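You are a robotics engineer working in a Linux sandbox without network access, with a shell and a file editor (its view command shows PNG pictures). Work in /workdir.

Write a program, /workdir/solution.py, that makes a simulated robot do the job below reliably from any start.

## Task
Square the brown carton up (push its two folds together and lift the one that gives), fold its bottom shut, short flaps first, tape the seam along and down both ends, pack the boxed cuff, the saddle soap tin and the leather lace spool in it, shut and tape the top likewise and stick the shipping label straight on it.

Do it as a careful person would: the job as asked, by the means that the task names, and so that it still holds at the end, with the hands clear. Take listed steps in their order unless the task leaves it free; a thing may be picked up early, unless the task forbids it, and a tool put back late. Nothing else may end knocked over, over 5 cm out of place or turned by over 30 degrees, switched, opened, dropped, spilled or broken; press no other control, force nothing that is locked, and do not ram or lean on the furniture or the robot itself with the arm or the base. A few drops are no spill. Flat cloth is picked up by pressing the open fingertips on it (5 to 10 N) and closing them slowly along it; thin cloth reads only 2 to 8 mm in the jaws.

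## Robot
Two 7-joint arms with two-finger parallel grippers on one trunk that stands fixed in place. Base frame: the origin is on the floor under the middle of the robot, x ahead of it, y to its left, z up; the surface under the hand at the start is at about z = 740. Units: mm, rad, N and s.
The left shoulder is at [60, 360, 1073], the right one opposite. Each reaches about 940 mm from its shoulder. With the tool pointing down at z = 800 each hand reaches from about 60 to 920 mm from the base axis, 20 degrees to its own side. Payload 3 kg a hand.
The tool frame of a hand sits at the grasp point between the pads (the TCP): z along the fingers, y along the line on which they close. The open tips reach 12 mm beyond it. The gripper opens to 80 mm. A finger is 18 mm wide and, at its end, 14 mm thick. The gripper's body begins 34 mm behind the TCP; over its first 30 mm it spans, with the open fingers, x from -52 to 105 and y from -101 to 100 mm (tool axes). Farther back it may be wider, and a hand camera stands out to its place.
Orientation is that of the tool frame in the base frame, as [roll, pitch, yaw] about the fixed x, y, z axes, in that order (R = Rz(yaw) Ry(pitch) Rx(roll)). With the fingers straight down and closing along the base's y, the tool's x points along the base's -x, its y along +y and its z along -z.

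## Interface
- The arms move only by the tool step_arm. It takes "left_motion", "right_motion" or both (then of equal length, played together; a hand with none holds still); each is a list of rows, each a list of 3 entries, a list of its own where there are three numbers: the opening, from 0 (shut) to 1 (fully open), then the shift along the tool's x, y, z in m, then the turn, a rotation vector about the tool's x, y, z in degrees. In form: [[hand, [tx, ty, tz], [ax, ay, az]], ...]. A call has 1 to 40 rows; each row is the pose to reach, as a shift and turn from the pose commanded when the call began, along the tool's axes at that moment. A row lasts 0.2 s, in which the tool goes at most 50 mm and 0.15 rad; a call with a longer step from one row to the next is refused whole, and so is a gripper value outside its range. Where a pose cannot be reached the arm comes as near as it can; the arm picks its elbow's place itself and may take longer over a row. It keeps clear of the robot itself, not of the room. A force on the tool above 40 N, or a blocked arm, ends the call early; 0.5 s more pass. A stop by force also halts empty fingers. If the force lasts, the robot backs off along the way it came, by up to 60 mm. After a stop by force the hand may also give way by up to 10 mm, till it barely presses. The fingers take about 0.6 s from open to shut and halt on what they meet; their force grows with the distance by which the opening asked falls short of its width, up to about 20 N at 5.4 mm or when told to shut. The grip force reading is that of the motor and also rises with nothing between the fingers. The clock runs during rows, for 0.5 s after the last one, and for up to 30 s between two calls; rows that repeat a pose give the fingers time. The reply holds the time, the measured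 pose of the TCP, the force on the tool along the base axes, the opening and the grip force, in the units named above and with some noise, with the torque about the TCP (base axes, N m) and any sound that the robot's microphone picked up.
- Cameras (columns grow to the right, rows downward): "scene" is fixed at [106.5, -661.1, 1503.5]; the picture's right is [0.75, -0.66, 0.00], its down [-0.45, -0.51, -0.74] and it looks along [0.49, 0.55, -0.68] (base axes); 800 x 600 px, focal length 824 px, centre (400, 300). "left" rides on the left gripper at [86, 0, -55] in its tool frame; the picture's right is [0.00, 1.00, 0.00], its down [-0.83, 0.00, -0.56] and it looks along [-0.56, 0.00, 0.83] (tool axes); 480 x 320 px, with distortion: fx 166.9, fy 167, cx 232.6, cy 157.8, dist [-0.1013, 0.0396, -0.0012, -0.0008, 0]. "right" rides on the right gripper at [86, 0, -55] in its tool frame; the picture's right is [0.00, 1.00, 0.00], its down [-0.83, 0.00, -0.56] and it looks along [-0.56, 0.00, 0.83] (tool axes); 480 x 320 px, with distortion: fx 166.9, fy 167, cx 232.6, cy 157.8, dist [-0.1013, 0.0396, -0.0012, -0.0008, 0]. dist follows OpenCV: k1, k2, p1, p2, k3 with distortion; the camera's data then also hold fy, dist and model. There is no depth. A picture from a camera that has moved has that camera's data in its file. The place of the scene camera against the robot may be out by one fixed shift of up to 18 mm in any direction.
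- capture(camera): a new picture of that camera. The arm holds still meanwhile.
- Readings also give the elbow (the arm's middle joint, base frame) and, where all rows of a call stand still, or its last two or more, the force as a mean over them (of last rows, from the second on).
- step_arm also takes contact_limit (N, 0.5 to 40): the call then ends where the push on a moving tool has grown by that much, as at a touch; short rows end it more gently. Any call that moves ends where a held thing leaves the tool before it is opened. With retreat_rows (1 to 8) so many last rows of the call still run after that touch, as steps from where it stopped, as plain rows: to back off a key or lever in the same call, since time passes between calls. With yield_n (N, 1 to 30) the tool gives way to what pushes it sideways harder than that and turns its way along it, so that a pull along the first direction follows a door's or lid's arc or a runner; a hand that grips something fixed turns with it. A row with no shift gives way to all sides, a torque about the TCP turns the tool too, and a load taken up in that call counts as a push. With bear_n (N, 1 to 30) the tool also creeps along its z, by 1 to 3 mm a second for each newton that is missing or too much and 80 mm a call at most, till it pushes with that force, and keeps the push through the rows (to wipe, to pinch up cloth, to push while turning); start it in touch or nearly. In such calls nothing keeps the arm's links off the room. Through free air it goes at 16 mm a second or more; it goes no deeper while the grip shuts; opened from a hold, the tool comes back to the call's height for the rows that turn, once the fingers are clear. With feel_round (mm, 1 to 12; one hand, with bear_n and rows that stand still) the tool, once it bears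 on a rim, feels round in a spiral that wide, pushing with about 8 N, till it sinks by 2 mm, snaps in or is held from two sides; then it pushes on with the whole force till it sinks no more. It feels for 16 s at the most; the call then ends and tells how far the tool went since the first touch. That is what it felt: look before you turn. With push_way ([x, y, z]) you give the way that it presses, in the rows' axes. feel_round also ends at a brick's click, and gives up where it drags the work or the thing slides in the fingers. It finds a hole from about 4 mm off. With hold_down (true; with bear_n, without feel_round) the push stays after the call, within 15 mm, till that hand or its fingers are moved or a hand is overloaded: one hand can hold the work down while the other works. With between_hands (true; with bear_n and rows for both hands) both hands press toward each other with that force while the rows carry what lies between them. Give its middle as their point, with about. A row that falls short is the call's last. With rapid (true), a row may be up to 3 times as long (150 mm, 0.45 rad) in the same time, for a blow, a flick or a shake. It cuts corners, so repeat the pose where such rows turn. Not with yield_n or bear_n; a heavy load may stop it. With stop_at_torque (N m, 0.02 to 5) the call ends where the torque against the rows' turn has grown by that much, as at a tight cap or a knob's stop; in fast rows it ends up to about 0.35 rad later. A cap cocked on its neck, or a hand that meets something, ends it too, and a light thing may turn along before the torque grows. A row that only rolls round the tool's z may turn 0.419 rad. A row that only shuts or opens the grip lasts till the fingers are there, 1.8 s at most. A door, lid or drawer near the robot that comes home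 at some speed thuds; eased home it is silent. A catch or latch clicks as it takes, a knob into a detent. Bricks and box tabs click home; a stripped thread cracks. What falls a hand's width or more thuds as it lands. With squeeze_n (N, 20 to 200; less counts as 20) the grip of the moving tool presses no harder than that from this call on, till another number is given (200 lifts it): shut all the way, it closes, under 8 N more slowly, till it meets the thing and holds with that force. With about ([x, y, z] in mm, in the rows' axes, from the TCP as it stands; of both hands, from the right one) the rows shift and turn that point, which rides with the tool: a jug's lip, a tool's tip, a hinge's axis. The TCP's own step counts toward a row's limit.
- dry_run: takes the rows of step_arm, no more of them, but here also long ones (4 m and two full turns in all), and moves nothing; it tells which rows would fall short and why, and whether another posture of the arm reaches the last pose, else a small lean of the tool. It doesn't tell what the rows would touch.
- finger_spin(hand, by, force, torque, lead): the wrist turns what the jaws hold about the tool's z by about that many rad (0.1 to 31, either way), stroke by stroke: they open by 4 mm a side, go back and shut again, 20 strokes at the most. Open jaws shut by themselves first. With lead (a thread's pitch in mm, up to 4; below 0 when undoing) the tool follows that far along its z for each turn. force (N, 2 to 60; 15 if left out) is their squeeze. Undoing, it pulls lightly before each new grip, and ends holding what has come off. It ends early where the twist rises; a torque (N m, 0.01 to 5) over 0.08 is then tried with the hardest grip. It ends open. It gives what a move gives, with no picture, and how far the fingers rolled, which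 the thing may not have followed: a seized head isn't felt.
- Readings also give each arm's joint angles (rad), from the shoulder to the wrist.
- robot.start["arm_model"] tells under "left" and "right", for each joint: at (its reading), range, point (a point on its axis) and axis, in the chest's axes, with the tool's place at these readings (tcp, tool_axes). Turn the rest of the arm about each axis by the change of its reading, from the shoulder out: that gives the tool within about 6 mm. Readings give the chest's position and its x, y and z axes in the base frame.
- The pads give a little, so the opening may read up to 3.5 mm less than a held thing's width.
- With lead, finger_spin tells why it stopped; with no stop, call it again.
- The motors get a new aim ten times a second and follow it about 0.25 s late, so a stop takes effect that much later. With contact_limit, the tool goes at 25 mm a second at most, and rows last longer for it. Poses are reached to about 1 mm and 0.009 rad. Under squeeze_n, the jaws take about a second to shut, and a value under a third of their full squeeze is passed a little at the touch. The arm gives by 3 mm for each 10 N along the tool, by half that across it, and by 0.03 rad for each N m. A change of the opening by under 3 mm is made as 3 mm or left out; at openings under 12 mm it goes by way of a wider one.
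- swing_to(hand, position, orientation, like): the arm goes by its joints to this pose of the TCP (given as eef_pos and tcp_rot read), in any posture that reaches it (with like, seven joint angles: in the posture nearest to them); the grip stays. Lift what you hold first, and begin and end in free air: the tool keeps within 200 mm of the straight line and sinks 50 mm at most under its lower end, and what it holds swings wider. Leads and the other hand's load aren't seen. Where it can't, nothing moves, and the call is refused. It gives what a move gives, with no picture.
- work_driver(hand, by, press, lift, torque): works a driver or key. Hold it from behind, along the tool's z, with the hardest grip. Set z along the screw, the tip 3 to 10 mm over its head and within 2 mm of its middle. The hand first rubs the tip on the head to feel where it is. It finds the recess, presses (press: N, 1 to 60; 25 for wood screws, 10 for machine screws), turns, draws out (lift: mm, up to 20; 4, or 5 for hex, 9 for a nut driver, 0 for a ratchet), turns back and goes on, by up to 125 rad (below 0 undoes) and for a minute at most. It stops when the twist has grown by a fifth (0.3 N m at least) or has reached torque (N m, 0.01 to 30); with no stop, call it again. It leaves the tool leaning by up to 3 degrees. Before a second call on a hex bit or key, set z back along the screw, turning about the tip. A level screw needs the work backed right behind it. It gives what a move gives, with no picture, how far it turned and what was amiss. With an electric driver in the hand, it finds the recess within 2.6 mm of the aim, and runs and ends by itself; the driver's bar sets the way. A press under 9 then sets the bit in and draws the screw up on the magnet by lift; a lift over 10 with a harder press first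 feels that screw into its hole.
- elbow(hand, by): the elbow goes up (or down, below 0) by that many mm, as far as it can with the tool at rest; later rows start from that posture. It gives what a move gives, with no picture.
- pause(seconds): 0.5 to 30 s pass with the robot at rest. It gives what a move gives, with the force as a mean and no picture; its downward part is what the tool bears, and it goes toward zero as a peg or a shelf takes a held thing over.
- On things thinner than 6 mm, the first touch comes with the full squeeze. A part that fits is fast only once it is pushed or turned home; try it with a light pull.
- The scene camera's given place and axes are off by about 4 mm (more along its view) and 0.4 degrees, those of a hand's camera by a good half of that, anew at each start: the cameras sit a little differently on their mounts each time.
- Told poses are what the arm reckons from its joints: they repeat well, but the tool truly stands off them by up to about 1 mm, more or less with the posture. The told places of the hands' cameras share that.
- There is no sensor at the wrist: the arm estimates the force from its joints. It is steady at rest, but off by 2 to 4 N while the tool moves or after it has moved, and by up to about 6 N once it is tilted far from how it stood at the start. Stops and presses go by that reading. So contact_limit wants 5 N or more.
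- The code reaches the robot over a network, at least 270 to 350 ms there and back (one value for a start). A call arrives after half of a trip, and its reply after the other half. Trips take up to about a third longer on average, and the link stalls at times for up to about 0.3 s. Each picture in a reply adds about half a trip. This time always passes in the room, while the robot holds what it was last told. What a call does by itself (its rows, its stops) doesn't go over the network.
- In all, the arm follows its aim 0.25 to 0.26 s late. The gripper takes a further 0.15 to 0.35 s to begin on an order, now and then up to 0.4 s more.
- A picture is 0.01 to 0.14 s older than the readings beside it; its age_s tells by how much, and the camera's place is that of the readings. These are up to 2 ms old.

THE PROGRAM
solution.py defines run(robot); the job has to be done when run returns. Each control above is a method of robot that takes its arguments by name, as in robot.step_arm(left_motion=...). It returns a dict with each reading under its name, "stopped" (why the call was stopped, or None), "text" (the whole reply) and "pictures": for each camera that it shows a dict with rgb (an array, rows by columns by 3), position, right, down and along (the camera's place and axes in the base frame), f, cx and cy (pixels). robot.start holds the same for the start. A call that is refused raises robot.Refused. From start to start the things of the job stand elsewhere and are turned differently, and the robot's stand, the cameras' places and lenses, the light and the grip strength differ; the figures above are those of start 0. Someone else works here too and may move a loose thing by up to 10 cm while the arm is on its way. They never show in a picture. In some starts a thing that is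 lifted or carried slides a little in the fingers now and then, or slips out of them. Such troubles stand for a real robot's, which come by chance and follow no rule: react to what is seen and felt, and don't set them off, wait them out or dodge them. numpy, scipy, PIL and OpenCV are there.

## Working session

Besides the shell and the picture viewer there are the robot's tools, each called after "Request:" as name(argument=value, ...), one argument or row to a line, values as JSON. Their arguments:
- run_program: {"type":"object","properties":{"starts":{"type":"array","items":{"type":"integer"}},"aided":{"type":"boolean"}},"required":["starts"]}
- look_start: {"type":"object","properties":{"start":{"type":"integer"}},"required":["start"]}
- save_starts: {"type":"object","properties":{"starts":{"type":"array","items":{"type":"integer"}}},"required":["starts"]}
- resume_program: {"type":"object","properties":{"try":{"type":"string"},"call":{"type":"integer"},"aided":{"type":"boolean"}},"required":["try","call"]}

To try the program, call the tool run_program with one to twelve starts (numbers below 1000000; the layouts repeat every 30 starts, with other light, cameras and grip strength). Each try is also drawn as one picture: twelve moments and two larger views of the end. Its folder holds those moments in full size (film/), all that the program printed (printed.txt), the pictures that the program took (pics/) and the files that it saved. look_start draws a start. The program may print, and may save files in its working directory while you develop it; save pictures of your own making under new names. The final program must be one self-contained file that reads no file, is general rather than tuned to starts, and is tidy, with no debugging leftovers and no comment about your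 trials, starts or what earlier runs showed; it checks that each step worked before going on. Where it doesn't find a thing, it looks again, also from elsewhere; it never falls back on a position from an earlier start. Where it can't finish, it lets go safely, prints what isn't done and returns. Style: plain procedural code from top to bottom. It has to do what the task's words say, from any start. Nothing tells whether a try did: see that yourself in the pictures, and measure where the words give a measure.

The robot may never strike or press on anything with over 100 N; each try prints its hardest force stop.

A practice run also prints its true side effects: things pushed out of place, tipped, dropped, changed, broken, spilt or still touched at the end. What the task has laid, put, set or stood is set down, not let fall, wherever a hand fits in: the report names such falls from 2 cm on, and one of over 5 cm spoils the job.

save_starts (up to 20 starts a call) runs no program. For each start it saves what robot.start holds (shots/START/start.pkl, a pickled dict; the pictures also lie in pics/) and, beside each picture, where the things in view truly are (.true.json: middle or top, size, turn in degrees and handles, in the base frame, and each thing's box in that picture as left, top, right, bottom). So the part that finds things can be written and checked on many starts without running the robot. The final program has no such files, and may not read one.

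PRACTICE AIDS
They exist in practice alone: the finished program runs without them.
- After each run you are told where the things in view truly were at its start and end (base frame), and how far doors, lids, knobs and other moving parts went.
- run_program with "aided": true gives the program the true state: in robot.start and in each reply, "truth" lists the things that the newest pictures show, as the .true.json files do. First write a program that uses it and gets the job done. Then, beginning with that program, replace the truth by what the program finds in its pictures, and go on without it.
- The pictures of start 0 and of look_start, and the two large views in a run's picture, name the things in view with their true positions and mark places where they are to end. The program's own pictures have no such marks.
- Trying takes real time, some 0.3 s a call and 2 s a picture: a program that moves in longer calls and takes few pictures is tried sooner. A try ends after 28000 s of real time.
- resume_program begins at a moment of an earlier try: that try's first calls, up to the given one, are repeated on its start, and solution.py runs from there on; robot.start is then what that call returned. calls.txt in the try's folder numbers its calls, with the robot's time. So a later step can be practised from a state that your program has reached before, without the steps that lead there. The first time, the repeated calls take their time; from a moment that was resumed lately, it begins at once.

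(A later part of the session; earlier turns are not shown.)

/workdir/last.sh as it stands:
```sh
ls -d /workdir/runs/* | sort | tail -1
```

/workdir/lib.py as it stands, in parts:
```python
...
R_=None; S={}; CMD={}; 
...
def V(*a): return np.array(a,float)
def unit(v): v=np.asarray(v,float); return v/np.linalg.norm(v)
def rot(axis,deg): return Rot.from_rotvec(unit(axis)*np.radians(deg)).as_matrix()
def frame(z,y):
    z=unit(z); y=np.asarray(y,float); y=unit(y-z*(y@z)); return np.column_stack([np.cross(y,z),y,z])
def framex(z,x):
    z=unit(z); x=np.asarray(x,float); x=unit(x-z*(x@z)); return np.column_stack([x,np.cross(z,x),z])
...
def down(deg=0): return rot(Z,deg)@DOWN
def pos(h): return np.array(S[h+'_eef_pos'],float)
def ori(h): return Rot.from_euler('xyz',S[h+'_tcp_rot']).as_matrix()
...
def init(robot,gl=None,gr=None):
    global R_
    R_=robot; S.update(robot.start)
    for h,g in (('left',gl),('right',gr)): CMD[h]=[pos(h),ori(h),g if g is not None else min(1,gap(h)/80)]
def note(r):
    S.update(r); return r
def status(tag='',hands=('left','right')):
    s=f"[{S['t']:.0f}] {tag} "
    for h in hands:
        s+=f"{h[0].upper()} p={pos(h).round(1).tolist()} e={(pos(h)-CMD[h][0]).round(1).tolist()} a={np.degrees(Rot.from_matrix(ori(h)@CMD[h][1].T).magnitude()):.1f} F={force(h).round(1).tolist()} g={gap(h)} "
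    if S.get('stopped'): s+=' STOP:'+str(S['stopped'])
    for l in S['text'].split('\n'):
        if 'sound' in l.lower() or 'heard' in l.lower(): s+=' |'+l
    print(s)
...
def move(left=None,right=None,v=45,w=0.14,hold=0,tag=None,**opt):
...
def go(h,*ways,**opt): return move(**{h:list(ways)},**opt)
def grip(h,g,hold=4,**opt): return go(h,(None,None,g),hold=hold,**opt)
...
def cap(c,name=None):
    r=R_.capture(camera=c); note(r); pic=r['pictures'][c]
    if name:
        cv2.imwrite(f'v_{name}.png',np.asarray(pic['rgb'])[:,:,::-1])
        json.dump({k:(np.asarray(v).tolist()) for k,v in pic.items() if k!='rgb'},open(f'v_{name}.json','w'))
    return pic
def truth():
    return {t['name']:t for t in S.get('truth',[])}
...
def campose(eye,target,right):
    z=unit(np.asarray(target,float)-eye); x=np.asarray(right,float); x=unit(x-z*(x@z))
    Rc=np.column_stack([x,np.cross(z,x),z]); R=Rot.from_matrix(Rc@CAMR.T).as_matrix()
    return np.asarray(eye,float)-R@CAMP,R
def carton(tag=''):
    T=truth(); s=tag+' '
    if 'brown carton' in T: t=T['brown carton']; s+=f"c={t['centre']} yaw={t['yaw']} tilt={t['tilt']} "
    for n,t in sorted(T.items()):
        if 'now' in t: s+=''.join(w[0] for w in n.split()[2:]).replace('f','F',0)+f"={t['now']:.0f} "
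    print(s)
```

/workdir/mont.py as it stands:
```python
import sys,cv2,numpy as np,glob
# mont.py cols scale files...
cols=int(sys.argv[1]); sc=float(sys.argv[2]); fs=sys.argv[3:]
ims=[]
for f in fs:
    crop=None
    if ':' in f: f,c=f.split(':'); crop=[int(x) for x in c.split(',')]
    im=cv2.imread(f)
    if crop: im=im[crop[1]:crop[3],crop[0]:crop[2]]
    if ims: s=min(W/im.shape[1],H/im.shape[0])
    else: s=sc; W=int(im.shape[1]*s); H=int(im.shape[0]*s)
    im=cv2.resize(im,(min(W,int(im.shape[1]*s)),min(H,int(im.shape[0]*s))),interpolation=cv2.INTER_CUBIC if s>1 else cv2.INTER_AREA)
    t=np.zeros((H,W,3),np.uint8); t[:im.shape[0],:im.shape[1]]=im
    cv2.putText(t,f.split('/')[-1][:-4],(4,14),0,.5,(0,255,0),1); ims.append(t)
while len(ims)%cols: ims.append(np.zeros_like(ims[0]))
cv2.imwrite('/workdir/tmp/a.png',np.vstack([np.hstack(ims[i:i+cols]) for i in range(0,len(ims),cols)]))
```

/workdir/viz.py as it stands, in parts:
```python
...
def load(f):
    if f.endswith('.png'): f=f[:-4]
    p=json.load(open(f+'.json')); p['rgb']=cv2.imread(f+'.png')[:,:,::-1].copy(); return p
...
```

```bash
cd /workdir && cat > kin.py <<'E'
import numpy as np,pickle
from scipy.spatial.transform import Rotation as Rot
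M=pickle.load(open('/workdir/shots/0/start.pkl','rb'))['arm_model']
CH=np.array([0,0,1073.])
def rm(a,t):
    K=np.array([[0,-a[2],a[1]],[a[2],0,-a[0]],[-a[1],a[0],0]]); return np.eye(3)+np.sin(t)*K+(1-np.cos(t))*K@K
def fk(h,q):
    m=M[h]; R=np.eye(3); t=np.zeros(3); P=[];A=[]
    for i in range(7):
        a=np.array(m['axis'][i]); a/=np.linalg.norm(a); p=np.array(m['point'][i])
        P.append(R@p+t+CH); A.append(R@a)
        Ri=rm(a,q[i]-m['at'][i]); t=R@(p-Ri@p)+t; R=R@Ri
    return R@np.array(m['tcp'])+t+CH,R@np.array(m['tool_axes']).T,np.array(P),np.array(A)
def ik(h,p,R,q,it=60,centre=0.0):
    q=np.array(q,float); lo,hi=np.array(M[h]['range']).T
    for k in range(it):
        p0,R0,P,A=fk(h,q); e=np.r_[(p-p0)/300,Rot.from_matrix(R@R0.T).as_rotvec()]
        J=np.vstack([np.cross(A,p0-P).T/300,A.T]); Jp=J.T@np.linalg.inv(J@J.T+1e-3*np.eye(6))
        dq=Jp@e
        if centre and k<it-8:
            g=1/(q-lo+.05)**2-1/(hi-q+.05)**2; dq+=(np.eye(7)-Jp@J)@np.clip(g*centre,-.1,.1)
        elif np.linalg.norm(e)<1e-4: break
        q=np.clip(q+dq*min(1,.3/(np.abs(dq).max()+1e-9)),lo,hi)
    return q,np.linalg.norm(e),min((q-lo).min(),(hi-q).min())
def best(h,p,R,n=6,seed=0):
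    rs=np.random.RandomState(seed); out=[]
    for k in range(n):
        q0=np.array(M[h]['at'])+(rs.randn(7)*[.6,.3,.6,.3,1,.6,1.2] if k else 0)
        q,e,m=ik(h,p,R,q0,centre=.05)
        if e<5e-3: out.append((m,q))
    return max(out,key=lambda x:x[0]) if out else (-1,None)
E
python3 -c "
from kin import *; from lib import *
np.set_printoptions(precision=2,suppress=True,linewidth=150)
def gunpose(roller,s,th,side,L=180):
    t=np.radians(th); u=-(np.cos(t)*s+np.sin(t)*Z); w=np.sin(t)*s-np.cos(t)*Z
    return roller-L*u-31*w, framex(np.cross(u,w),u*side)
for sd in (90,135,180):
  s=rot(Z,sd)@X
  for side in (1,-1):
    print('s',sd,'side',side)
    for ds,dz,th in((-117,-50,100),(0,90,100),(117,-50,35),(117,25,35)):
        p,R=gunpose(V(430,0,844)+s*ds+Z*dz,s,th,side); m,q=best('right',p,R)
        print('  ',p,round(m,2),q, None if q is None else fk('right',q)[2][3].round())
"
```

```text
s 90 side 1
   [ 430.   -178.79  965.88] 0.1 [-0.47 -0.42  1.37  2.93 -2.21  1.07 -2.94] [  -6. -236. 1368.]
   [ 430.    -61.79 1105.88] 0.23 [-0.58 -1.3   1.71  2.75  1.06 -0.35  0.68] [-152. -122. 1145.]
   [430.   246.67 922.64] 0.55 [ 1.19  0.76  0.12  1.73 -1.86  1.45  1.53] [ 155.  -99. 1246.]
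   [430.   246.67 997.64] 0.7 [ 2.14  1.03 -1.13  1.8  -1.1   0.75  1.37] [ -33.  -76. 1205.]
s 90 side -1
   [ 430.   -178.79  965.88] 0.06 [ 0.36 -0.13  0.45  2.97 -2.31  1.33  0.  ] [  77. -316. 1396.]
   [ 430.    -61.79 1105.88] 0.32 [ 0.46 -0.39  0.49  2.72 -1.97  1.02 -0.42] [  -5. -349. 1393.]
   [430.   246.67 922.64] 0.97 [ 1.3   0.76 -0.02  1.72 -1.79  1.39 -1.6 ] [ 135.  -93. 1246.]
   [430.   246.67 997.64] 1.08 [ 1.29  0.61 -0.02  1.78 -1.78  1.37 -1.69] [ 129. -122. 1286.]
s 135 side 1
   [ 556.42 -126.42  965.88] 0.27 [ 0.06  0.15  0.23  2.6   2.6   1.21 -2.79] [ 185. -334. 1374.]
   [ 473.69  -43.69 1105.88] -1 None None
   [255.58 174.42 922.64] 0.21 [ 0.57  0.46  0.79  2.52 -2.65  1.48  1.76] [ 191. -207. 1330.]
   [255.58 174.42 997.64] 0.23 [ 0.98  0.12  0.41  2.53 -2.49  1.19  1.85] [  96. -248. 1378.]
s 135 side -1
   [ 556.42 -126.42  965.88] 0.27 [-0.02  0.15  0.3   2.59  2.59  1.2   0.34] [ 186. -338. 1373.]
   [ 473.69  -43.69 1105.88] -1 None None
   [255.58 174.42 922.64] 0.37 [ 1.37  0.33  0.04  2.49 -2.5   1.31 -1.16] [  92. -184. 1346.]
   [255.58 174.42 997.64] 0.38 [ 1.14  0.12  0.25  2.53 -2.48  1.18 -1.28] [  90. -246. 1378.]
s 180 side 1
   [608.79  -0.   965.88] 1.06 [-0.01  0.56  0.34  1.98  1.71  1.26 -2.39] [ 294. -334. 1299.]
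   [ 491.79   -0.   1105.88] 0.65 [ 0.68 -0.02 -0.29  2.39  1.86  1.3  -2.24] [ 132. -332. 1390.]
   [183.33   0.   922.64] -1 None None
   [183.33   0.   997.64] -1 None None
s 180 side -1
   [608.79  -0.   965.88] 1.06 [-0.02  0.57  0.36  1.98  1.7   1.25  0.75] [ 295. -337. 1298.]
   [ 491.79   -0.   1105.88] 0.65 [ 0.58 -0.02 -0.19  2.39  1.86  1.3   0.9 ] [ 132. -332. 1390.]
   [183.33   0.   922.64] -1 None None
   [183.33   0.   997.64] -1 None None
```

```bash
cd /workdir && sed -i "s/s+=' STOP:'+str(S\['stopped'\])/s+=' STOP:'+str(S['stopped'])[:90]/" lib.py && cat >> lib.py <<'E'
def torque(h): return np.array(S[h+'_torque'],float)
def gunpose(roller,s,th,L=180,W=31):
    t=np.radians(th); u=-(np.cos(t)*s+np.sin(t)*Z); w=np.sin(t)*s-np.cos(t)*Z
    return roller-L*u-W*w, framex(np.cross(u,w),-u)
def gun(tag=''):
    t=truth().get('red tape gun')
    if t is None: print(tag,'gun unseen'); return
    R=ori('right'); p=pos('right')
    print(tag,'gun c',(R.T@(V(*t['centre'])-p)).round(1),'h',(R.T@(V(*t['handles'][0])-p)).round(1),'tilt',t['tilt'],'T',torque('right'),'ff',S['right_finger_force'])
def pause(s): return note(R_.pause(seconds=s))
E
cat > solution.py <<'E'
import sys; sys.path.insert(0,'/workdir')
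from lib import *
def run(robot):
    init(robot)
    R=framex(-Z,-Y); g=V(457,-421,769)
    go('right',(g+Z*100,R,.55),tag='over')
    go('right',g,v=20,hold=3,tag='at'); gun()
    grip('right',0,tag='shut'); cap('right','a'); cap('scene'); gun()
    go('right',g+Z*100,v=10,hold=3,tag='lift'); cap('right','b'); cap('scene','sb');gun()
    move(left=[campose(V(560,200,900),V(500,0,760),-X)],tag='l')
    go('right',g+Z*230,hold=3,tag='lift'); cap('scene');gun()
    go('right',gunpose(V(530,-100,860),Y,90),hold=3,tag='up'); cap('scene','sc');gun(); print(S['right_joint angles'])
    cap('left','c')
    go('right',gunpose(V(530,-100,775),Y,90),hold=3,tag='up'); 
    go('right',gunpose(V(530,-100,750),Y,90),contact_limit=8,tag='touch'); cap('scene','sd');gun();cap('left','d')
E
```

```text
(no output)
```

Request:
run_program(
  starts=[26],
  aided=true,
)

```text
start 26: the program ran to its end; ended at 31 s after 18 calls; force stops 0; side effects: order gun is still touched; picture: runs/006_start26/film.png
truly, at the start (base frame, mm): brown carton middle [500.0, 95.0, 742.0], turned -90.0 degrees; boxed cuff middle [588.0, 428.0, 758.0], turned -116.0 degrees; brown carton inside top [455.0, 95.0, 818.0], turned -90.0 degrees; saddle soap tin middle [660.0, 239.0, 753.0], turned -30.0 degrees; leather lace spool middle [465.0, 386.0, 758.0], turned 152.0 degrees; shipping label middle [610.0, -365.0, 815.0], turned -90.0 degrees; brown carton back wall middle [500.0, -55.0, 751.0], turned to 178.0 degrees (shut 90.0, open 0.0); brown carton back bottom flap middle [411.0, -55.0, 751.0], turned to 0.0 degrees (shut 90.0, open 0.0); brown carton back top flap middle [589.0, -55.0, 751.0], turned to 0.0 degrees (shut 90.0, open 0.0); red tape gun middle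 [440.0, -381.0, 769.0], turned 90.0 degrees; brown carton front bottom flap middle [411.0, 95.0, 742.0], turned to 0.0 degrees (shut 90.0, open 0.0); brown carton front top flap middle [589.0, 95.0, 742.0], turned to 0.0 degrees (shut 90.0, open 0.0); brown carton left wall middle [500.0, 125.0, 748.0], turned to 2.0 degrees (shut 90.0, open 0.0); label feeder middle [636.0, -365.0, 777.0], turned -90.0 degrees; brown carton left bottom flap middle [415.0, 125.0, 748.0], turned to 0.0 degrees (shut 90.0, open 0.0); brown carton left top flap middle [585.0, 125.0, 748.0], turned to 0.0 degrees (shut 90.0, open 0.0)
truly, at the end (base frame, mm): boxed cuff middle [588.0, 428.0, 758.0], turned -116.0 degrees; brown carton inside top [455.0, 92.0, 822.0], turned -90.0 degrees; saddle soap tin middle [660.0, 239.0, 753.0], turned -30.0 degrees; leather lace spool middle [465.0, 386.0, 758.0], turned 152.0 degrees; shipping label middle [610.0, -365.0, 815.0], turned -90.0 degrees; red tape gun middle [531.0, -149.0, 903.0], turned 16.0 degrees; brown carton left wall middle [500.0, 125.0, 753.0], turned to 2.0 degrees (shut 90.0, open 0.0); brown carton left top flap middle [585.0, 125.0, 753.0], turned to 0.0 degrees (shut 90.0, open 0.0); brown carton front top flap middle [589.0, 95.0, 745.0], turned to -0.0 degrees (shut 90.0, open 0.0); brown carton left bottom flap middle [415.0, 125.0, 753.0], turned to 0.0 degrees (shut 90.0, open 0.0); brown carton front bottom flap middle [411.0, 95.0, 745.0], turned to -0.0 degrees (shut 90.0, open 0.0); brown carton back wall middle [500.0, -55.0, 749.0], turned to 178.0 degrees (shut 90.0, open 0.0); brown carton back top flap middle [589.0, -55.0, 749.0], turned to 0.0 degrees (shut 90.0, open 0.0); brown carton back bottom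 flap middle [411.0, -55.0, 749.0], turned to 0.0 degrees (shut 90.0, open 0.0); label feeder middle [636.0, -365.0, 777.0], turned -90.0 degrees; carton leaflet middle [869.0, -15.0, 873.0], turned -90.0 degrees
truly, parts that move: brown carton back wall turns from 90 (shut) to 0 (open) degrees: 178 at the start, 178 to 178 on the way, 178 at the end; brown carton back bottom flap turns from 90 (shut) to 0 (open) degrees: 0 at the start, 0 to 0 on the way, 0 at the end; brown carton back top flap turns from 90 (shut) to 0 (open) degrees: 0 at the start, 0 to 0 on the way, 0 at the end; brown carton front bottom flap turns from 90 (shut) to 0 (open) degrees: 0 at the start, 0 to 0 on the way, -0 at the end; brown carton front top flap turns from 90 (shut) to 0 (open) degrees: 0 at the start, 0 to 0 on the way, -0 at the end; brown carton left wall turns from 90 (shut) to 0 (open) degrees: 2 at the start, 2 to 2 on the way, 2 at the end; brown carton left bottom flap turns from 90 (shut) to 0 (open) degrees: 0 at the start, 0 to 0 on the way, 0 at the end; brown carton left top flap turns from 90 (shut) to 0 (open) degrees: 0 at the start, 0 to 0 on the way, 0 at the end
[3] over R p=[457.1, -421.1, 869.4] e=[0.1, -0.1, 0.4] a=0.3 F=[-2.2, 1.4, 0.9] g=43.9 
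[6] at R p=[457.1, -421.1, 768.9] e=[0.1, -0.1, -0.1] a=0.4 F=[-0.3, 2.1, 1.2] g=43.9 
 gun c [-40.   17.2  -0. ] h [53.9 -0.1 -0.3] tilt 0 T [-0.16 -0.14  0.04] ff 0.0
[8] shut R p=[457.3, -420.8, 769.0] e=[0.3, 0.2, 0.0] a=0.1 F=[-1.3, 1.8, 2.7] g=21.9 
 gun c [-39.8  17.3   0.1] h [54.2  0.3 -0.1] tilt 0 T [ 0.07 -0.15  0.18] ff 32.2
[13] lift R p=[456.8, -421.3, 869.1] e=[-0.2, -0.3, 0.1] a=0.3 F=[-1.7, 2.8, -2.6] g=21.9 
 gun c [-39.3  17.8   0.9] h [53.7 -0.3  0.4] tilt 0 T [-0.74 -0.23 -0.33] ff 31.9
[18] l L p=[539.4, 148.5, 814.8] e=[1.8, -0.2, 0.2] a=0.3 F=[2.1, 1.0, -5.5] g=80.0 
[20] lift R p=[456.9, -421.5, 999.3] e=[-0.1, -0.5, 0.3] a=0.2 F=[0.5, 2.3, -3.5] g=21.9 
 gun c [-39.5  17.    0.4] h [54.5 -0.2  0.1] tilt 0 T [-0.58  0.11 -0.15] ff 31.6
[25] up R p=[530.1, -131.5, 1039.9] e=[0.1, -0.5, -0.1] a=0.4 F=[2.2, 4.9, -3.4] g=21.9 
 gun c [-39.8  17.7   1. ] h [54.1  0.3 -0.3] tilt 90 T [ 0.27 -0.37 -0.77] ff 32.4
[-0.171, -0.159, 0.812, 2.653, -2.391, 1.031, -0.298]
[28] up R p=[529.6, -131.4, 954.9] e=[-0.4, -0.4, -0.1] a=0.0 F=[2.2, 4.1, -3.7] g=21.9 
[30] touch R p=[530.8, -131.2, 942.8] e=[0.0, 0.0, 0.0] a=0.0 F=[1.5, 5.3, -0.7] g=21.9  STOP:stopped in row 1 (right hand): the force on the tool changed by as much as was asked; the 
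 gun c [-39.8  17.8   0.2] h [54.2  0.8  0.2] tilt 90 T [ 0.1  -0.31 -0.84] ff 31.8
```

```bash
cd /workdir && D=$(bash last.sh); python3 mont.py 2 1.2 $D/v_b.png $D/v_c.png $D/v_d.png $D/v_sd.png:200,100,680,420
```

```text
(no output)
```

View /workdir/tmp/a.png

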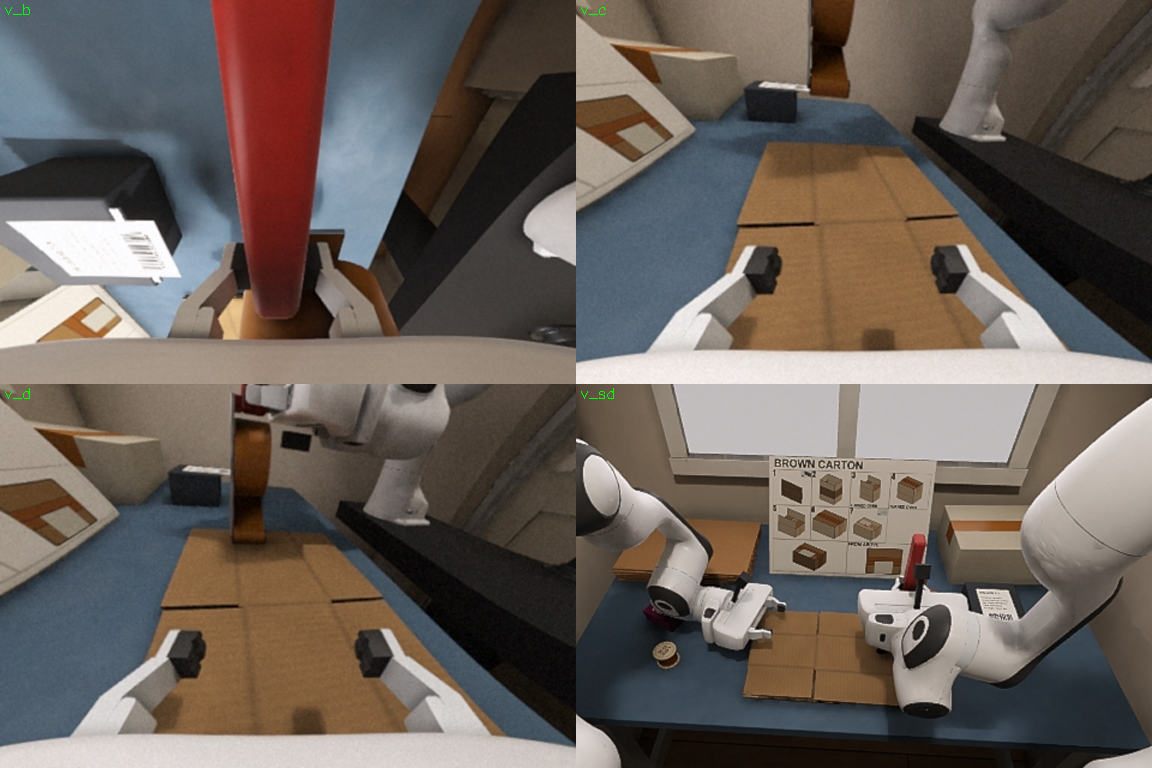

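```bash
cd /workdir && cat > solution.py <<'E'
import sys; sys.path.insert(0,'/workdir')
from lib import *
def run(robot):
    init(robot,gr=0)
    go('right',gunpose(V(530,-30,800),Y,90),hold=3,tag='up'); 
    move(left=[campose(V(640,120,840),V(530,20,770),V(-1,1,0))],tag='l')
    go('right',gunpose(V(530,-30,770),Y,90),hold=3,tag='up'); cap('left','a')
    go('right',gunpose(V(530,-30,750),Y,90),contact_limit=8,tag='touch');cap('left','b');carton()
    z=pos('right')[2]-180-2
    go('right',gunpose(V(530,-30,z),Y,90),hold=4,tag='press');cap('left','c');carton()
    go('right',gunpose(V(530,10,z),Y,90),v=5,hold=2,tag='drag');cap('left','d');carton();gun()
    go('right',gunpose(V(530,50,z),Y,90),v=5,hold=2,tag='drag');cap('left','e');carton();gun()
    go('right',gunpose(V(530,50,z+30),Y,90),v=5,hold=2,tag='lift');cap('left','f');carton();gun()
    go('right',*[gunpose(V(530,50,z+30),Y,t) for t in (100,110,120)],hold=2,tag='t');cap('left','g');carton();gun()
    go('right',*[gunpose(V(530,50,z+30),Y,t) for t in (130,140,150)],hold=2,tag='t');cap('left','h');carton();gun()
    go('right',gunpose(V(530,50,z+70),Y,150),v=5,hold=2,tag='lift');cap('left','i');carton();gun()
E
```

```text
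(no output)
```

Request:
resume_program(
  try="006_start26",
  call=12,
  aided=true,
)

```text
start 26: the program ran to its end; ended at 55 s after 20 calls; force stops 0; side effects: order gun is still touched; order cuff is still touched; picture: runs/007_start26/film.png
truly, at the start (base frame, mm): brown carton middle [500.0, 95.0, 742.0], turned -90.0 degrees; boxed cuff middle [588.0, 428.0, 758.0], turned -116.0 degrees; brown carton inside top [455.0, 95.0, 818.0], turned -90.0 degrees; saddle soap tin middle [660.0, 239.0, 753.0], turned -30.0 degrees; leather lace spool middle [465.0, 386.0, 758.0], turned 152.0 degrees; shipping label middle [610.0, -365.0, 815.0], turned -90.0 degrees; brown carton back wall middle [500.0, -55.0, 751.0], turned to 178.0 degrees (shut 90.0, open 0.0); brown carton back bottom flap middle [411.0, -55.0, 751.0], turned to 0.0 degrees (shut 90.0, open 0.0); brown carton back top flap middle [589.0, -55.0, 751.0], turned to 0.0 degrees (shut 90.0, open 0.0); red tape gun middle [440.0, -381.0, 769.0], turned 90.0 degrees; brown carton front bottom flap middle [411.0, 95.0, 742.0], turned to 0.0 degrees (shut 90.0, open 0.0); brown carton front top flap middle [589.0, 95.0, 742.0], turned to 0.0 degrees (shut 90.0, open 0.0); brown carton left wall middle [500.0, 125.0, 748.0], turned to 2.0 degrees (shut 90.0, open 0.0); label feeder middle [636.0, -365.0, 777.0], turned -90.0 degrees; brown carton left bottom flap middle [415.0, 125.0, 748.0], turned to 0.0 degrees (shut 90.0, open 0.0); brown carton left top flap middle [585.0, 125.0, 748.0], turned to 0.0 degrees (shut 90.0, open 0.0)
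truly, at the end (base frame, mm): boxed cuff middle [604.0, 424.0, 758.0], turned -118.0 degrees; brown carton inside top [455.0, 95.0, 818.0], turned -90.0 degrees; leather lace spool middle [465.0, 386.0, 758.0], turned 152.0 degrees; shipping label middle [610.0, -365.0, 815.0], turned -90.0 degrees; red tape gun middle [530.0, -96.0, 861.0], turned 91.0 degrees; brown carton left top flap middle [585.0, 125.0, 748.0], turned to 0.0 degrees (shut 90.0, open 0.0); brown carton left wall middle [500.0, 125.0, 748.0], turned to 2.0 degrees (shut 90.0, open 0.0); brown carton front top flap middle [589.0, 95.0, 742.0], turned to 0.1 degrees (shut 90.0, open 0.0); brown carton left bottom flap middle [415.0, 125.0, 748.0], turned to 0.0 degrees (shut 90.0, open 0.0); brown carton right wall middle [500.0, -85.0, 744.0], turned to 2.0 degrees (shut 90.0, open 0.0); brown carton front bottom flap middle [411.0, 95.0, 742.0], turned to 0.0 degrees (shut 90.0, open 0.0); brown carton back wall middle [500.0, -55.0, 751.0], turned to 178.0 degrees (shut 90.0, open 0.0); brown carton right top flap middle [585.0, -85.0, 744.0], turned to 0.1 degrees (shut 90.0, open 0.0); brown carton back top flap middle [589.0, -55.0, 751.0], turned to 0.0 degrees (shut 90.0, open 0.0); brown carton back bottom flap middle [411.0, -55.0, 751.0], turned to 0.0 degrees (shut 90.0, open 0.0); label feeder middle [636.0, -365.0, 777.0], turned -90.0 degrees
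truly, parts that move: brown carton back wall turns from 90 (shut) to 0 (open) degrees: 178 at the start, 178 to 178 on the way, 178 at the end; brown carton back bottom flap turns from 90 (shut) to 0 (open) degrees: 0 at the start, 0 to 0 on the way, 0 at the end; brown carton back top flap turns from 90 (shut) to 0 (open) degrees: 0 at the start, 0 to 0 on the way, 0 at the end; brown carton front bottom flap turns from 90 (shut) to 0 (open) degrees: 0 at the start, 0 to 0 on the way, 0 at the end; brown carton front top flap turns from 90 (shut) to 0 (open) degrees: 0 at the start, 0 to 0.1 on the way, 0.1 at the end; brown carton left wall turns from 90 (shut) to 0 (open) degrees: 2 at the start, 2 to 2 on the way, 2 at the end; brown carton left bottom flap turns from 90 (shut) to 0 (open) degrees: 0 at the start, 0 to 0 on the way, 0 at the end; brown carton left top flap turns from 90 (shut) to 0 (open) degrees: 0 at the start, 0 to 0 on the way, 0 at the end
[27] up R p=[530.3, -60.8, 979.0] e=[0.3, 0.2, -1.0] a=0.1 F=[2.0, 5.3, -3.5] g=21.9 
[28] l L p=[545.7, 146.3, 816.3] e=[0.0, 0.0, 0.0] a=0.0 F=[3.8, 0.2, -4.8] g=80.0  STOP:stopped in row 2 (left hand): the arm was blocked (hand on something outside); the command
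[30] up R p=[530.0, -61.2, 949.1] e=[0.0, -0.2, -0.9] a=0.2 F=[1.6, 5.1, -2.5] g=21.9 
[32] touch R p=[530.0, -60.8, 945.7] e=[0.0, 0.0, 0.0] a=0.0 F=[1.3, 4.7, 0.1] g=21.9  STOP:stopped in row 1 (right hand): the force on the tool changed by as much as was asked; the 
 bbf=0 btf=0 bw=178 fbf=-0 ftf=0 lbf=0 ltf=0 lw=2 
[34] press R p=[530.3, -61.2, 945.3] e=[0.3, -0.2, 1.6] a=0.1 F=[1.5, 4.0, 5.5] g=21.9 
 bbf=0 btf=0 bw=178 fbf=-0 ftf=0 lbf=0 ltf=0 lw=2 
[38] drag R p=[530.5, -21.5, 945.7] e=[0.5, -0.5, 2.0] a=0.3 F=[3.3, 3.5, 5.4] g=21.9 
 bbf=0 btf=0 bw=178 fbf=0 ftf=0 lbf=0 ltf=0 lw=2 
 gun c [-39.6  17.7   0.3] h [53.3  0.3 -0.3] tilt 91 T [ 0.19 -0.73 -0.77] ff 32.0
[41] drag R p=[530.7, 18.4, 945.5] e=[0.7, -0.6, 1.8] a=0.3 F=[2.9, 2.2, 7.3] g=21.9 
 bbf=0 btf=0 bw=178 fbf=0 ftf=0 lbf=0 ltf=0 lw=2 
 gun c [-39.4  17.6   0.2] h [53.5  0.1 -0.6] tilt 90 T [ 0.23 -0.27 -0.55] ff 32.3
[44] lift R p=[530.4, 18.6, 972.9] e=[0.4, -0.4, -0.8] a=0.1 F=[1.6, 4.3, -4.8] g=21.9 
 bbf=0 btf=0 bw=178 fbf=0 ftf=0 lbf=0 ltf=0 lw=2 
 gun c [-39.9  17.6   0.5] h [54.1 -0.4 -0.3] tilt 91 T [ 0.06 -0.65 -0.92] ff 32.3
[48] t R p=[530.1, -67.1, 933.5] e=[0.1, -0.3, -0.6] a=0.4 F=[2.0, 4.4, -3.0] g=21.9 
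 bbf=0 btf=0 bw=178 fbf=0 ftf=0 lbf=0 ltf=0 lw=2 
 gun c [-38.9  17.5   0.7] h [53.7  0.3  0.2] tilt 90 T [-0.14 -0.14 -0.91] ff 32.0
[51] t R p=[532.6, -123.8, 864.5] e=[2.6, -2.4, 7.6] a=1.1 F=[0.8, -4.1, 24.2] g=21.9 
 bbf=0 btf=0 bw=178 fbf=0 ftf=0 lbf=0 ltf=0 lw=2 
 gun c [-39.3  17.6  -0.1] h [53.6  0.7  0.8] tilt 90 T [ 0.45  0.05 -0.41] ff 32.2
[54] lift R p=[530.1, -121.3, 896.6] e=[0.1, 0.1, -0.3] a=0.2 F=[3.1, 4.1, -2.0] g=21.9 
 bbf=0 btf=0 bw=178 fbf=0 ftf=0 lbf=0 ltf=0 lw=2 
 gun c [-39.7  18.1  -0.2] h [53.6  0.6  1. ] tilt 90 T [-0.16 -0.22 -0.85] ff 32.2
```

```bash
cd /workdir && D=$(bash last.sh); python3 mont.py 3 2 $(for n in a b c d e f g h i; do echo $D/v_$n.png:110,30,350,190; done)
```

```text
(no output)
```

View /workdir/tmp/a.png

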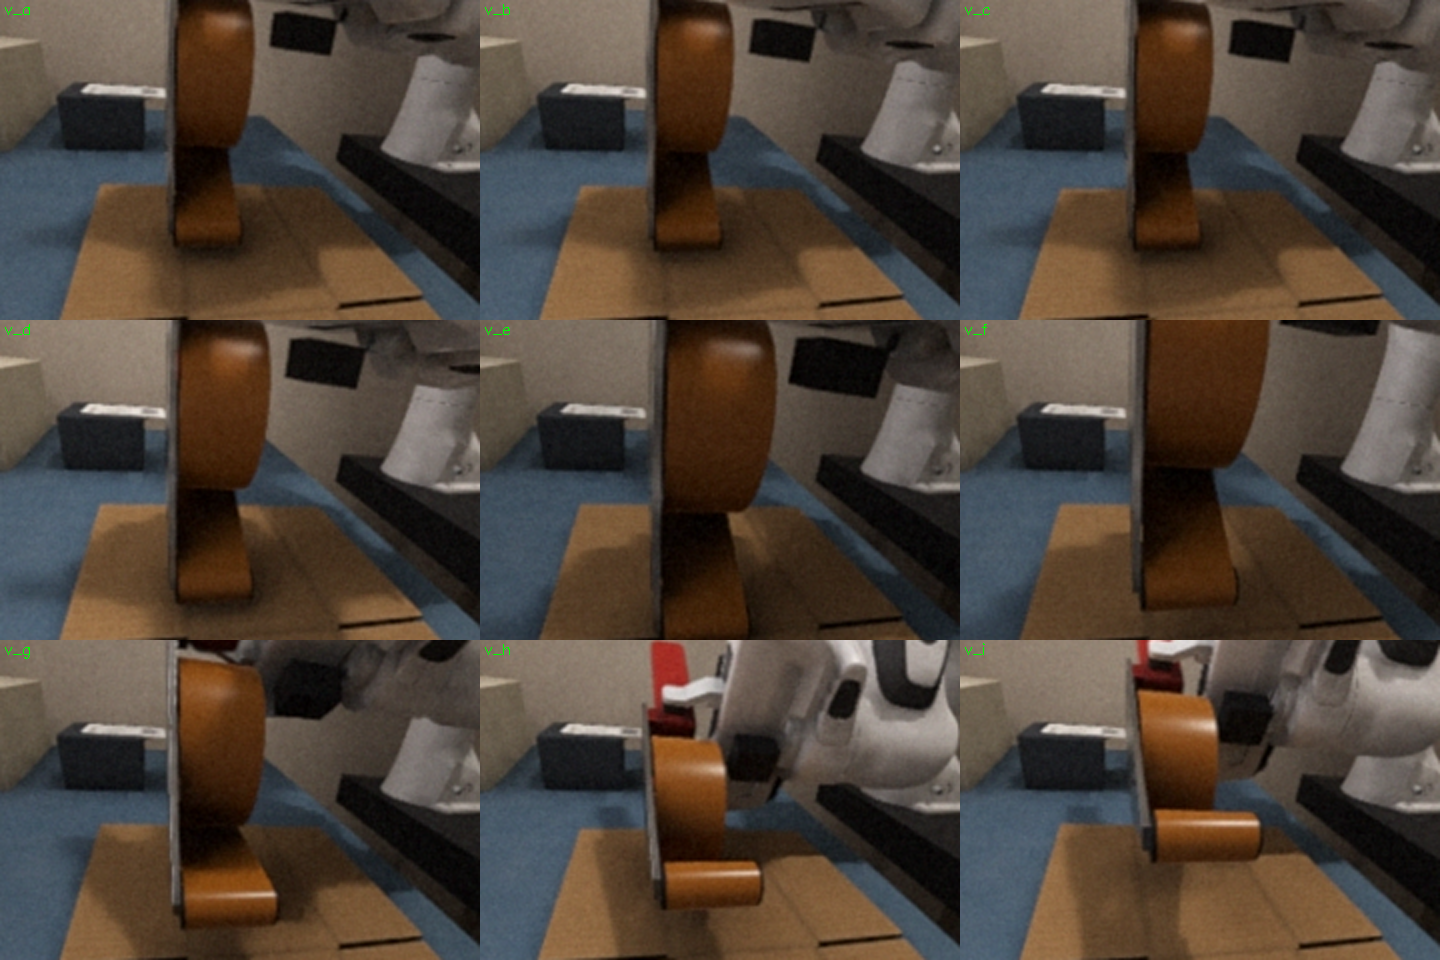

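```bash
cd /workdir && cat > solution.py <<'E'
import sys; sys.path.insert(0,'/workdir')
from lib import *
def stroke(x,y,th,dz,n,dy=60):
    go('right',gunpose(V(x,y,800),Y,th))
    go('right',gunpose(V(x,y,775),Y,th))
    go('right',gunpose(V(x,y,740),Y,th),contact_limit=8,tag='touch')
    z=(pos('right')-gunpose(V(0,0,0),Y,th)[0])[2]-dz; print(z)
    go('right',gunpose(V(x,y,z),Y,th),hold=8,tag='press');gun()
    go('right',gunpose(V(x,y+dy,z),Y,th),v=5,hold=2,tag='drag');cap('left',n+'1');gun()
    go('right',gunpose(V(x,y+dy,z+40),Y,th),v=5,hold=2,tag='lift');cap('left',n+'2');cap('scene',n+'3')
def run(robot):
    init(robot,gr=0)
    go('left',pos('left')+Z*150)
    move(left=[campose(V(640,160,920),V(520,20,770),V(-1,1,0))],tag='l')
    stroke(560,-20,45,4,'a')
    stroke(480,-20,115,4,'b')
    stroke(560,-20,20,3,'c')
E
```

```text
(no output)
```

Request:
resume_program(
  try="006_start26",
  call=12,
  aided=true,
)

```text
start 26: the program ran to its end; ended at 79 s after 29 calls; force stops 2, the hardest at 61 N; side effects: order gun is still touched; picture: runs/008_start26/film.png
truly, at the start (base frame, mm): brown carton middle [500.0, 95.0, 742.0], turned -90.0 degrees; boxed cuff middle [588.0, 428.0, 758.0], turned -116.0 degrees; brown carton inside top [455.0, 95.0, 818.0], turned -90.0 degrees; saddle soap tin middle [660.0, 239.0, 753.0], turned -30.0 degrees; leather lace spool middle [465.0, 386.0, 758.0], turned 152.0 degrees; shipping label middle [610.0, -365.0, 815.0], turned -90.0 degrees; brown carton back wall middle [500.0, -55.0, 751.0], turned to 178.0 degrees (shut 90.0, open 0.0); brown carton back bottom flap middle [411.0, -55.0, 751.0], turned to 0.0 degrees (shut 90.0, open 0.0); brown carton back top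 flap middle [589.0, -55.0, 751.0], turned to 0.0 degrees (shut 90.0, open 0.0); red tape gun middle [440.0, -381.0, 769.0], turned 90.0 degrees; brown carton front bottom flap middle [411.0, 95.0, 742.0], turned to 0.0 degrees (shut 90.0, open 0.0); brown carton front top flap middle [589.0, 95.0, 742.0], turned to 0.0 degrees (shut 90.0, open 0.0); brown carton left wall middle [500.0, 125.0, 748.0], turned to 2.0 degrees (shut 90.0, open 0.0); label feeder middle [636.0, -365.0, 777.0], turned -90.0 degrees; brown carton left bottom flap middle [415.0, 125.0, 748.0], turned to 0.0 degrees (shut 90.0, open 0.0); brown carton left top flap middle [585.0, 125.0, 748.0], turned to 0.0 degrees (shut 90.0, open 0.0)
truly, at the end (base frame, mm): brown carton middle [500.0, 95.0, 742.0], turned -90.0 degrees; boxed cuff middle [588.0, 428.0, 758.0], turned -116.0 degrees; saddle soap tin middle [660.0, 239.0, 753.0], turned -30.0 degrees; leather lace spool middle [465.0, 386.0, 758.0], turned 152.0 degrees; shipping label middle [610.0, -365.0, 815.0], turned -90.0 degrees; red tape gun middle [559.0, 170.0, 953.0], turned -91.0 degrees; brown carton left top flap middle [585.0, 126.0, 748.0], turned to 0.3 degrees (shut 90.0, open 0.0); brown carton front top flap middle [589.0, 95.0, 742.0], turned to 0.1 degrees (shut 90.0, open 0.0); brown carton left wall middle [500.0, 126.0, 748.0], turned to 2.0 degrees (shut 90.0, open 0.0); brown carton back top flap middle [589.0, -55.0, 751.0], turned to 0.1 degrees (shut 90.0, open 0.0); brown carton left bottom flap middle [415.0, 126.0, 748.0], turned to 0.0 degrees (shut 90.0, open 0.0); brown carton front bottom flap middle [411.0, 95.0, 742.0], turned to 0.1 degrees (shut 90.0, open 0.0); brown carton back wall middle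 [500.0, -54.0, 751.0], turned to 178.0 degrees (shut 90.0, open 0.0); brown carton back bottom flap middle [411.0, -54.0, 751.0], turned to 0.0 degrees (shut 90.0, open 0.0); carton leaflet middle [869.0, -15.0, 873.0], turned -90.0 degrees; card bundle middle [840.0, 425.0, 761.0], turned -90.0 degrees
truly, parts that move: brown carton back wall turns from 90 (shut) to 0 (open) degrees: 178 at the start, 178 to 178 on the way, 178 at the end; brown carton back bottom flap turns from 90 (shut) to 0 (open) degrees: 0 at the start, 0 to 0 on the way, 0 at the end; brown carton back top flap turns from 90 (shut) to 0 (open) degrees: 0 at the start, 0 to 0.1 on the way, 0.1 at the end; brown carton front bottom flap turns from 90 (shut) to 0 (open) degrees: 0 at the start, 0 to 0.1 on the way, 0.1 at the end; brown carton front top flap turns from 90 (shut) to 0 (open) degrees: 0 at the start, 0 to 0.2 on the way, 0.1 at the end; brown carton left wall turns from 90 (shut) to 0 (open) degrees: 2 at the start, 2 to 2 on the way, 2 at the end; brown carton left bottom flap turns from 90 (shut) to 0 (open) degrees: 0 at the start, 0 to 0 on the way, 0 at the end; brown carton left top flap turns from 90 (shut) to 0 (open) degrees: 0 at the start, -0.1 to 0.3 on the way, 0.3 at the end
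[29] l L p=[611.4, 123.5, 829.0] e=[0.6, 0.6, -0.5] a=0.4 F=[2.0, 0.5, -4.9] g=80.0 
[34] touch R p=[561.3, 85.4, 914.1] e=[0.0, 0.0, 0.0] a=0.0 F=[1.1, 5.2, -0.2] g=21.9  STOP:stopped in row 1 (right hand): the force on the tool changed by as much as was asked; the 
760.9004691696385
[36] press R p=[560.3, 85.8, 913.3] e=[0.3, 0.4, 3.2] a=1.2 F=[2.2, 4.9, 6.7] g=21.9 
 gun c [-40.   17.3   0.5] h [53.7 -0.7  0. ] tilt 90 T [-0.64 -0.32 -0.7 ] ff 31.8
[40] drag R p=[559.9, 145.5, 912.8] e=[-0.1, 0.1, 2.7] a=1.2 F=[3.6, 3.7, 5.6] g=22.1 
 gun c [-39.5  17.4   0. ] h [54.3 -0.5  0.1] tilt 90 T [-0.65 -0.41 -0.63] ff 32.2
[44] lift R p=[559.3, 144.7, 950.8] e=[-0.7, -0.7, 0.7] a=0.6 F=[1.9, 3.9, -4.1] g=21.9 
[50] touch R p=[480.1, -124.3, 912.5] e=[0.0, 0.0, 0.0] a=0.0 F=[1.8, 2.0, 1.1] g=21.9  STOP:stopped in row 1 (right hand): the force on the tool changed by as much as was asked; the 
758.4657644473647
[53] press R p=[480.7, -125.0, 911.9] e=[0.7, -0.8, 3.4] a=0.9 F=[0.6, 0.0, 10.3] g=22.1 
 gun c [-40.4  17.4   0.2] h [53.8  0.6  0.4] tilt 90 T [ 0.8  -0.31 -0.57] ff 32.5
[57] drag R p=[480.8, -65.0, 912.0] e=[0.8, -0.8, 3.5] a=0.7 F=[2.2, -1.2, 9.5] g=22.1 
 gun c [-39.6  16.9   0.1] h [53.7  0.8  0.4] tilt 90 T [ 0.56 -0.77 -0.74] ff 31.7
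[60] lift R p=[479.5, -64.0, 947.8] e=[-0.5, 0.2, -0.7] a=0.5 F=[2.6, 5.3, -4.0] g=21.9 
[64]  R p=[539.3, 85.2, 929.3] e=[0.0, 0.0, 0.0] a=0.0 F=[3.4, 4.4, 3.6] g=27.9  STOP:stopped in row 10 (right hand): the force on the tool passed its limit at 54 N (the readin
[66]  R p=[545.0, 105.5, 928.0] e=[0.0, 0.0, 0.0] a=0.0 F=[2.1, 5.4, -3.2] g=24.0  STOP:stopped in row 3 (right hand): the force on the tool passed its limit at 61 N (the reading
[67] touch R p=[546.9, 106.1, 925.3] e=[0.0, 0.0, 0.0] a=0.0 F=[3.4, 4.4, 0.0] g=24.0  STOP:stopped in row 1 (right hand): the force on the tool changed by as much as was asked; the 
831.6059029570164
[71] press R p=[559.8, 138.2, 921.7] e=[-0.2, -0.3, -0.6] a=0.7 F=[1.7, 3.6, -4.3] g=24.0 
 gun c [-23.6   6.   -0.8] h [70.2 25.2 -0.9] tilt 90 T [ 0.35 -0.67 -0.68] ff 31.7
[74] drag R p=[560.2, 197.8, 922.5] e=[0.2, -0.7, 0.2] a=0.4 F=[0.7, 4.8, -3.2] g=24.0 
 gun c [-23.2   5.9  -1.2] h [70.2 24.6 -1.2] tilt 90 T [ 0.   -0.62 -0.92] ff 31.9
[78] lift R p=[559.6, 194.4, 954.6] e=[-0.4, -4.1, -7.7] a=1.2 F=[-0.8, -1.9, -15.3] g=24.1
```

```bash
cd /workdir && D=$(bash last.sh); python3 mont.py 3 1.1 $D/v_a1.png $D/v_a2.png $D/v_a3.png:260,220,540,400 $D/v_b1.png $D/v_b2.png $D/v_b3.png:260,220,540,400
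```

```text
(no output)
```

View /workdir/tmp/a.png

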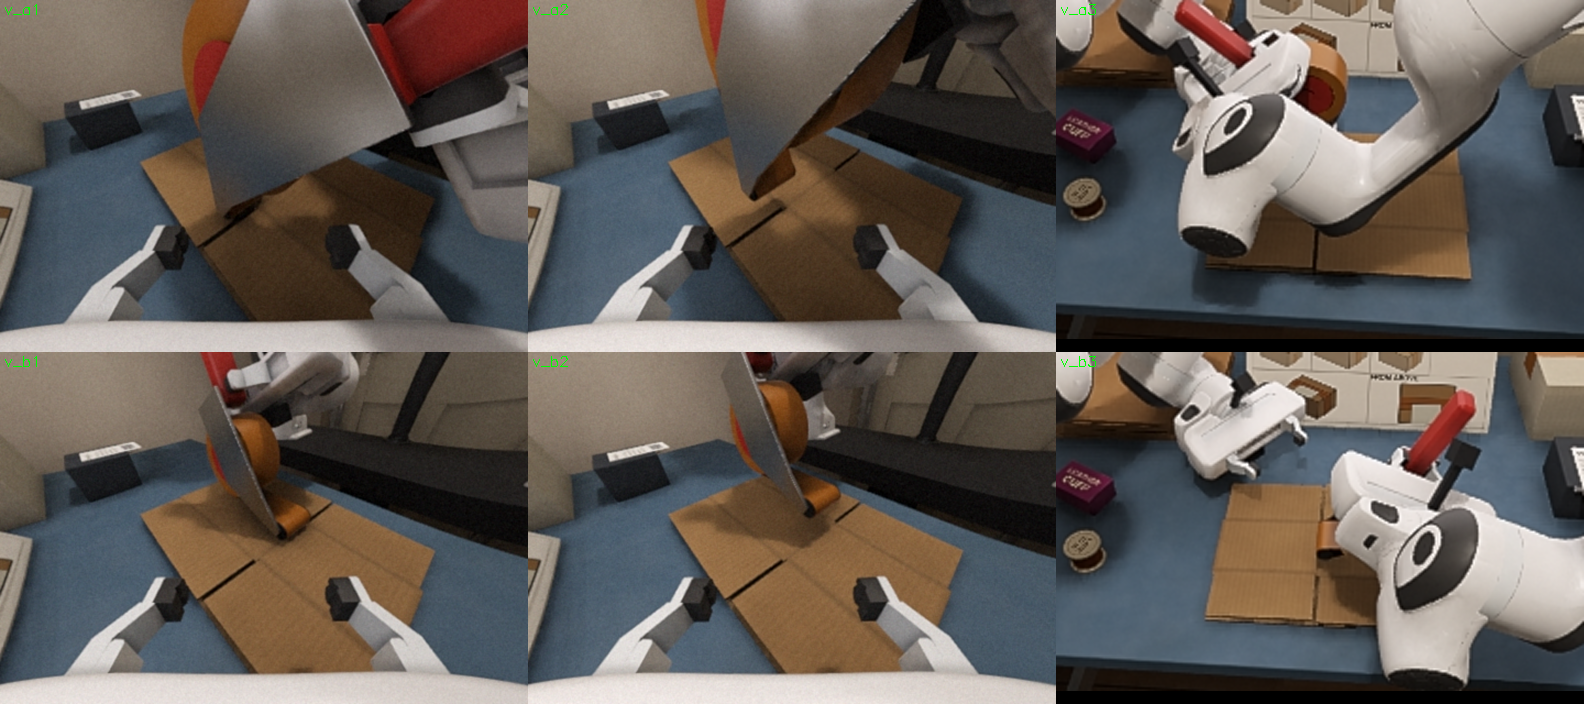

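```bash
cd /workdir && cat > solution.py <<'E'
import sys; sys.path.insert(0,'/workdir')
from lib import *
def run(robot):
    init(robot)
    C=V(500,20,740); u=-Y
    P=C-u*75
    go('left',(P+Z*100,down(),1)); go('left',P+Z*32); go('left',P,contact_limit=8,tag='touch')
    P=pos('left')-Z*2
    go('left',P,hold=2,tag='press')
    go('left',(P,down(20)),w=.05,tag='turn');carton()
    go('left',(P,down(0)),w=.05,tag='turn');carton()
    go('left',P+V(-30,50,0),v=10,tag='slide');carton()
    go('left',pos('left')+Z*100); cap('scene'); carton()
    t=truth()['brown carton']; u=rot(Z,t['yaw'])@X; C=V(*t['centre'][:2],740)+u*75; v=np.cross(Z,u)
    RL=framex(unit(-Z+u*0.36),-u); RR=frame(unit(-Z-u*0.16),-u)
    if RR[0,0]>0: RR=RR@rot(Z,180)
    move(left=[(C-u*200+Z*120,RL,.6)],right=[(C+u*175+Z*120,RR,.5)],tag='over')
    move(left=[(C-u*200+Z*18)],right=[(C+u*172+Z*30)],tag='low')
    go('left',C-u*192+Z*16.5)
    go('right',C+u*172,contact_limit=5,tag='tr'); 
    p=pos('right')+Z*1
    go('right',p)
    go('right',p-u*30,contact_limit=10,tag='push'); carton(); cap('scene','a')
    p0=pos('right')
    arc=lambda a,d=0: p0-u*(150*(1-np.cos(np.radians(a))))+Z*150*np.sin(np.radians(a))-d*(u*np.cos(np.radians(a))+Z*np.sin(np.radians(a)))
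    go('right',arc(0,4),tag='sq')
    for a in (5,10,20,30,45,60,75):
        go('right',arc(a,4 if a<25 else 2),v=8,tag=str(a)); cap('scene','c%d'%a); carton()
E
```

```text
(no output)
```

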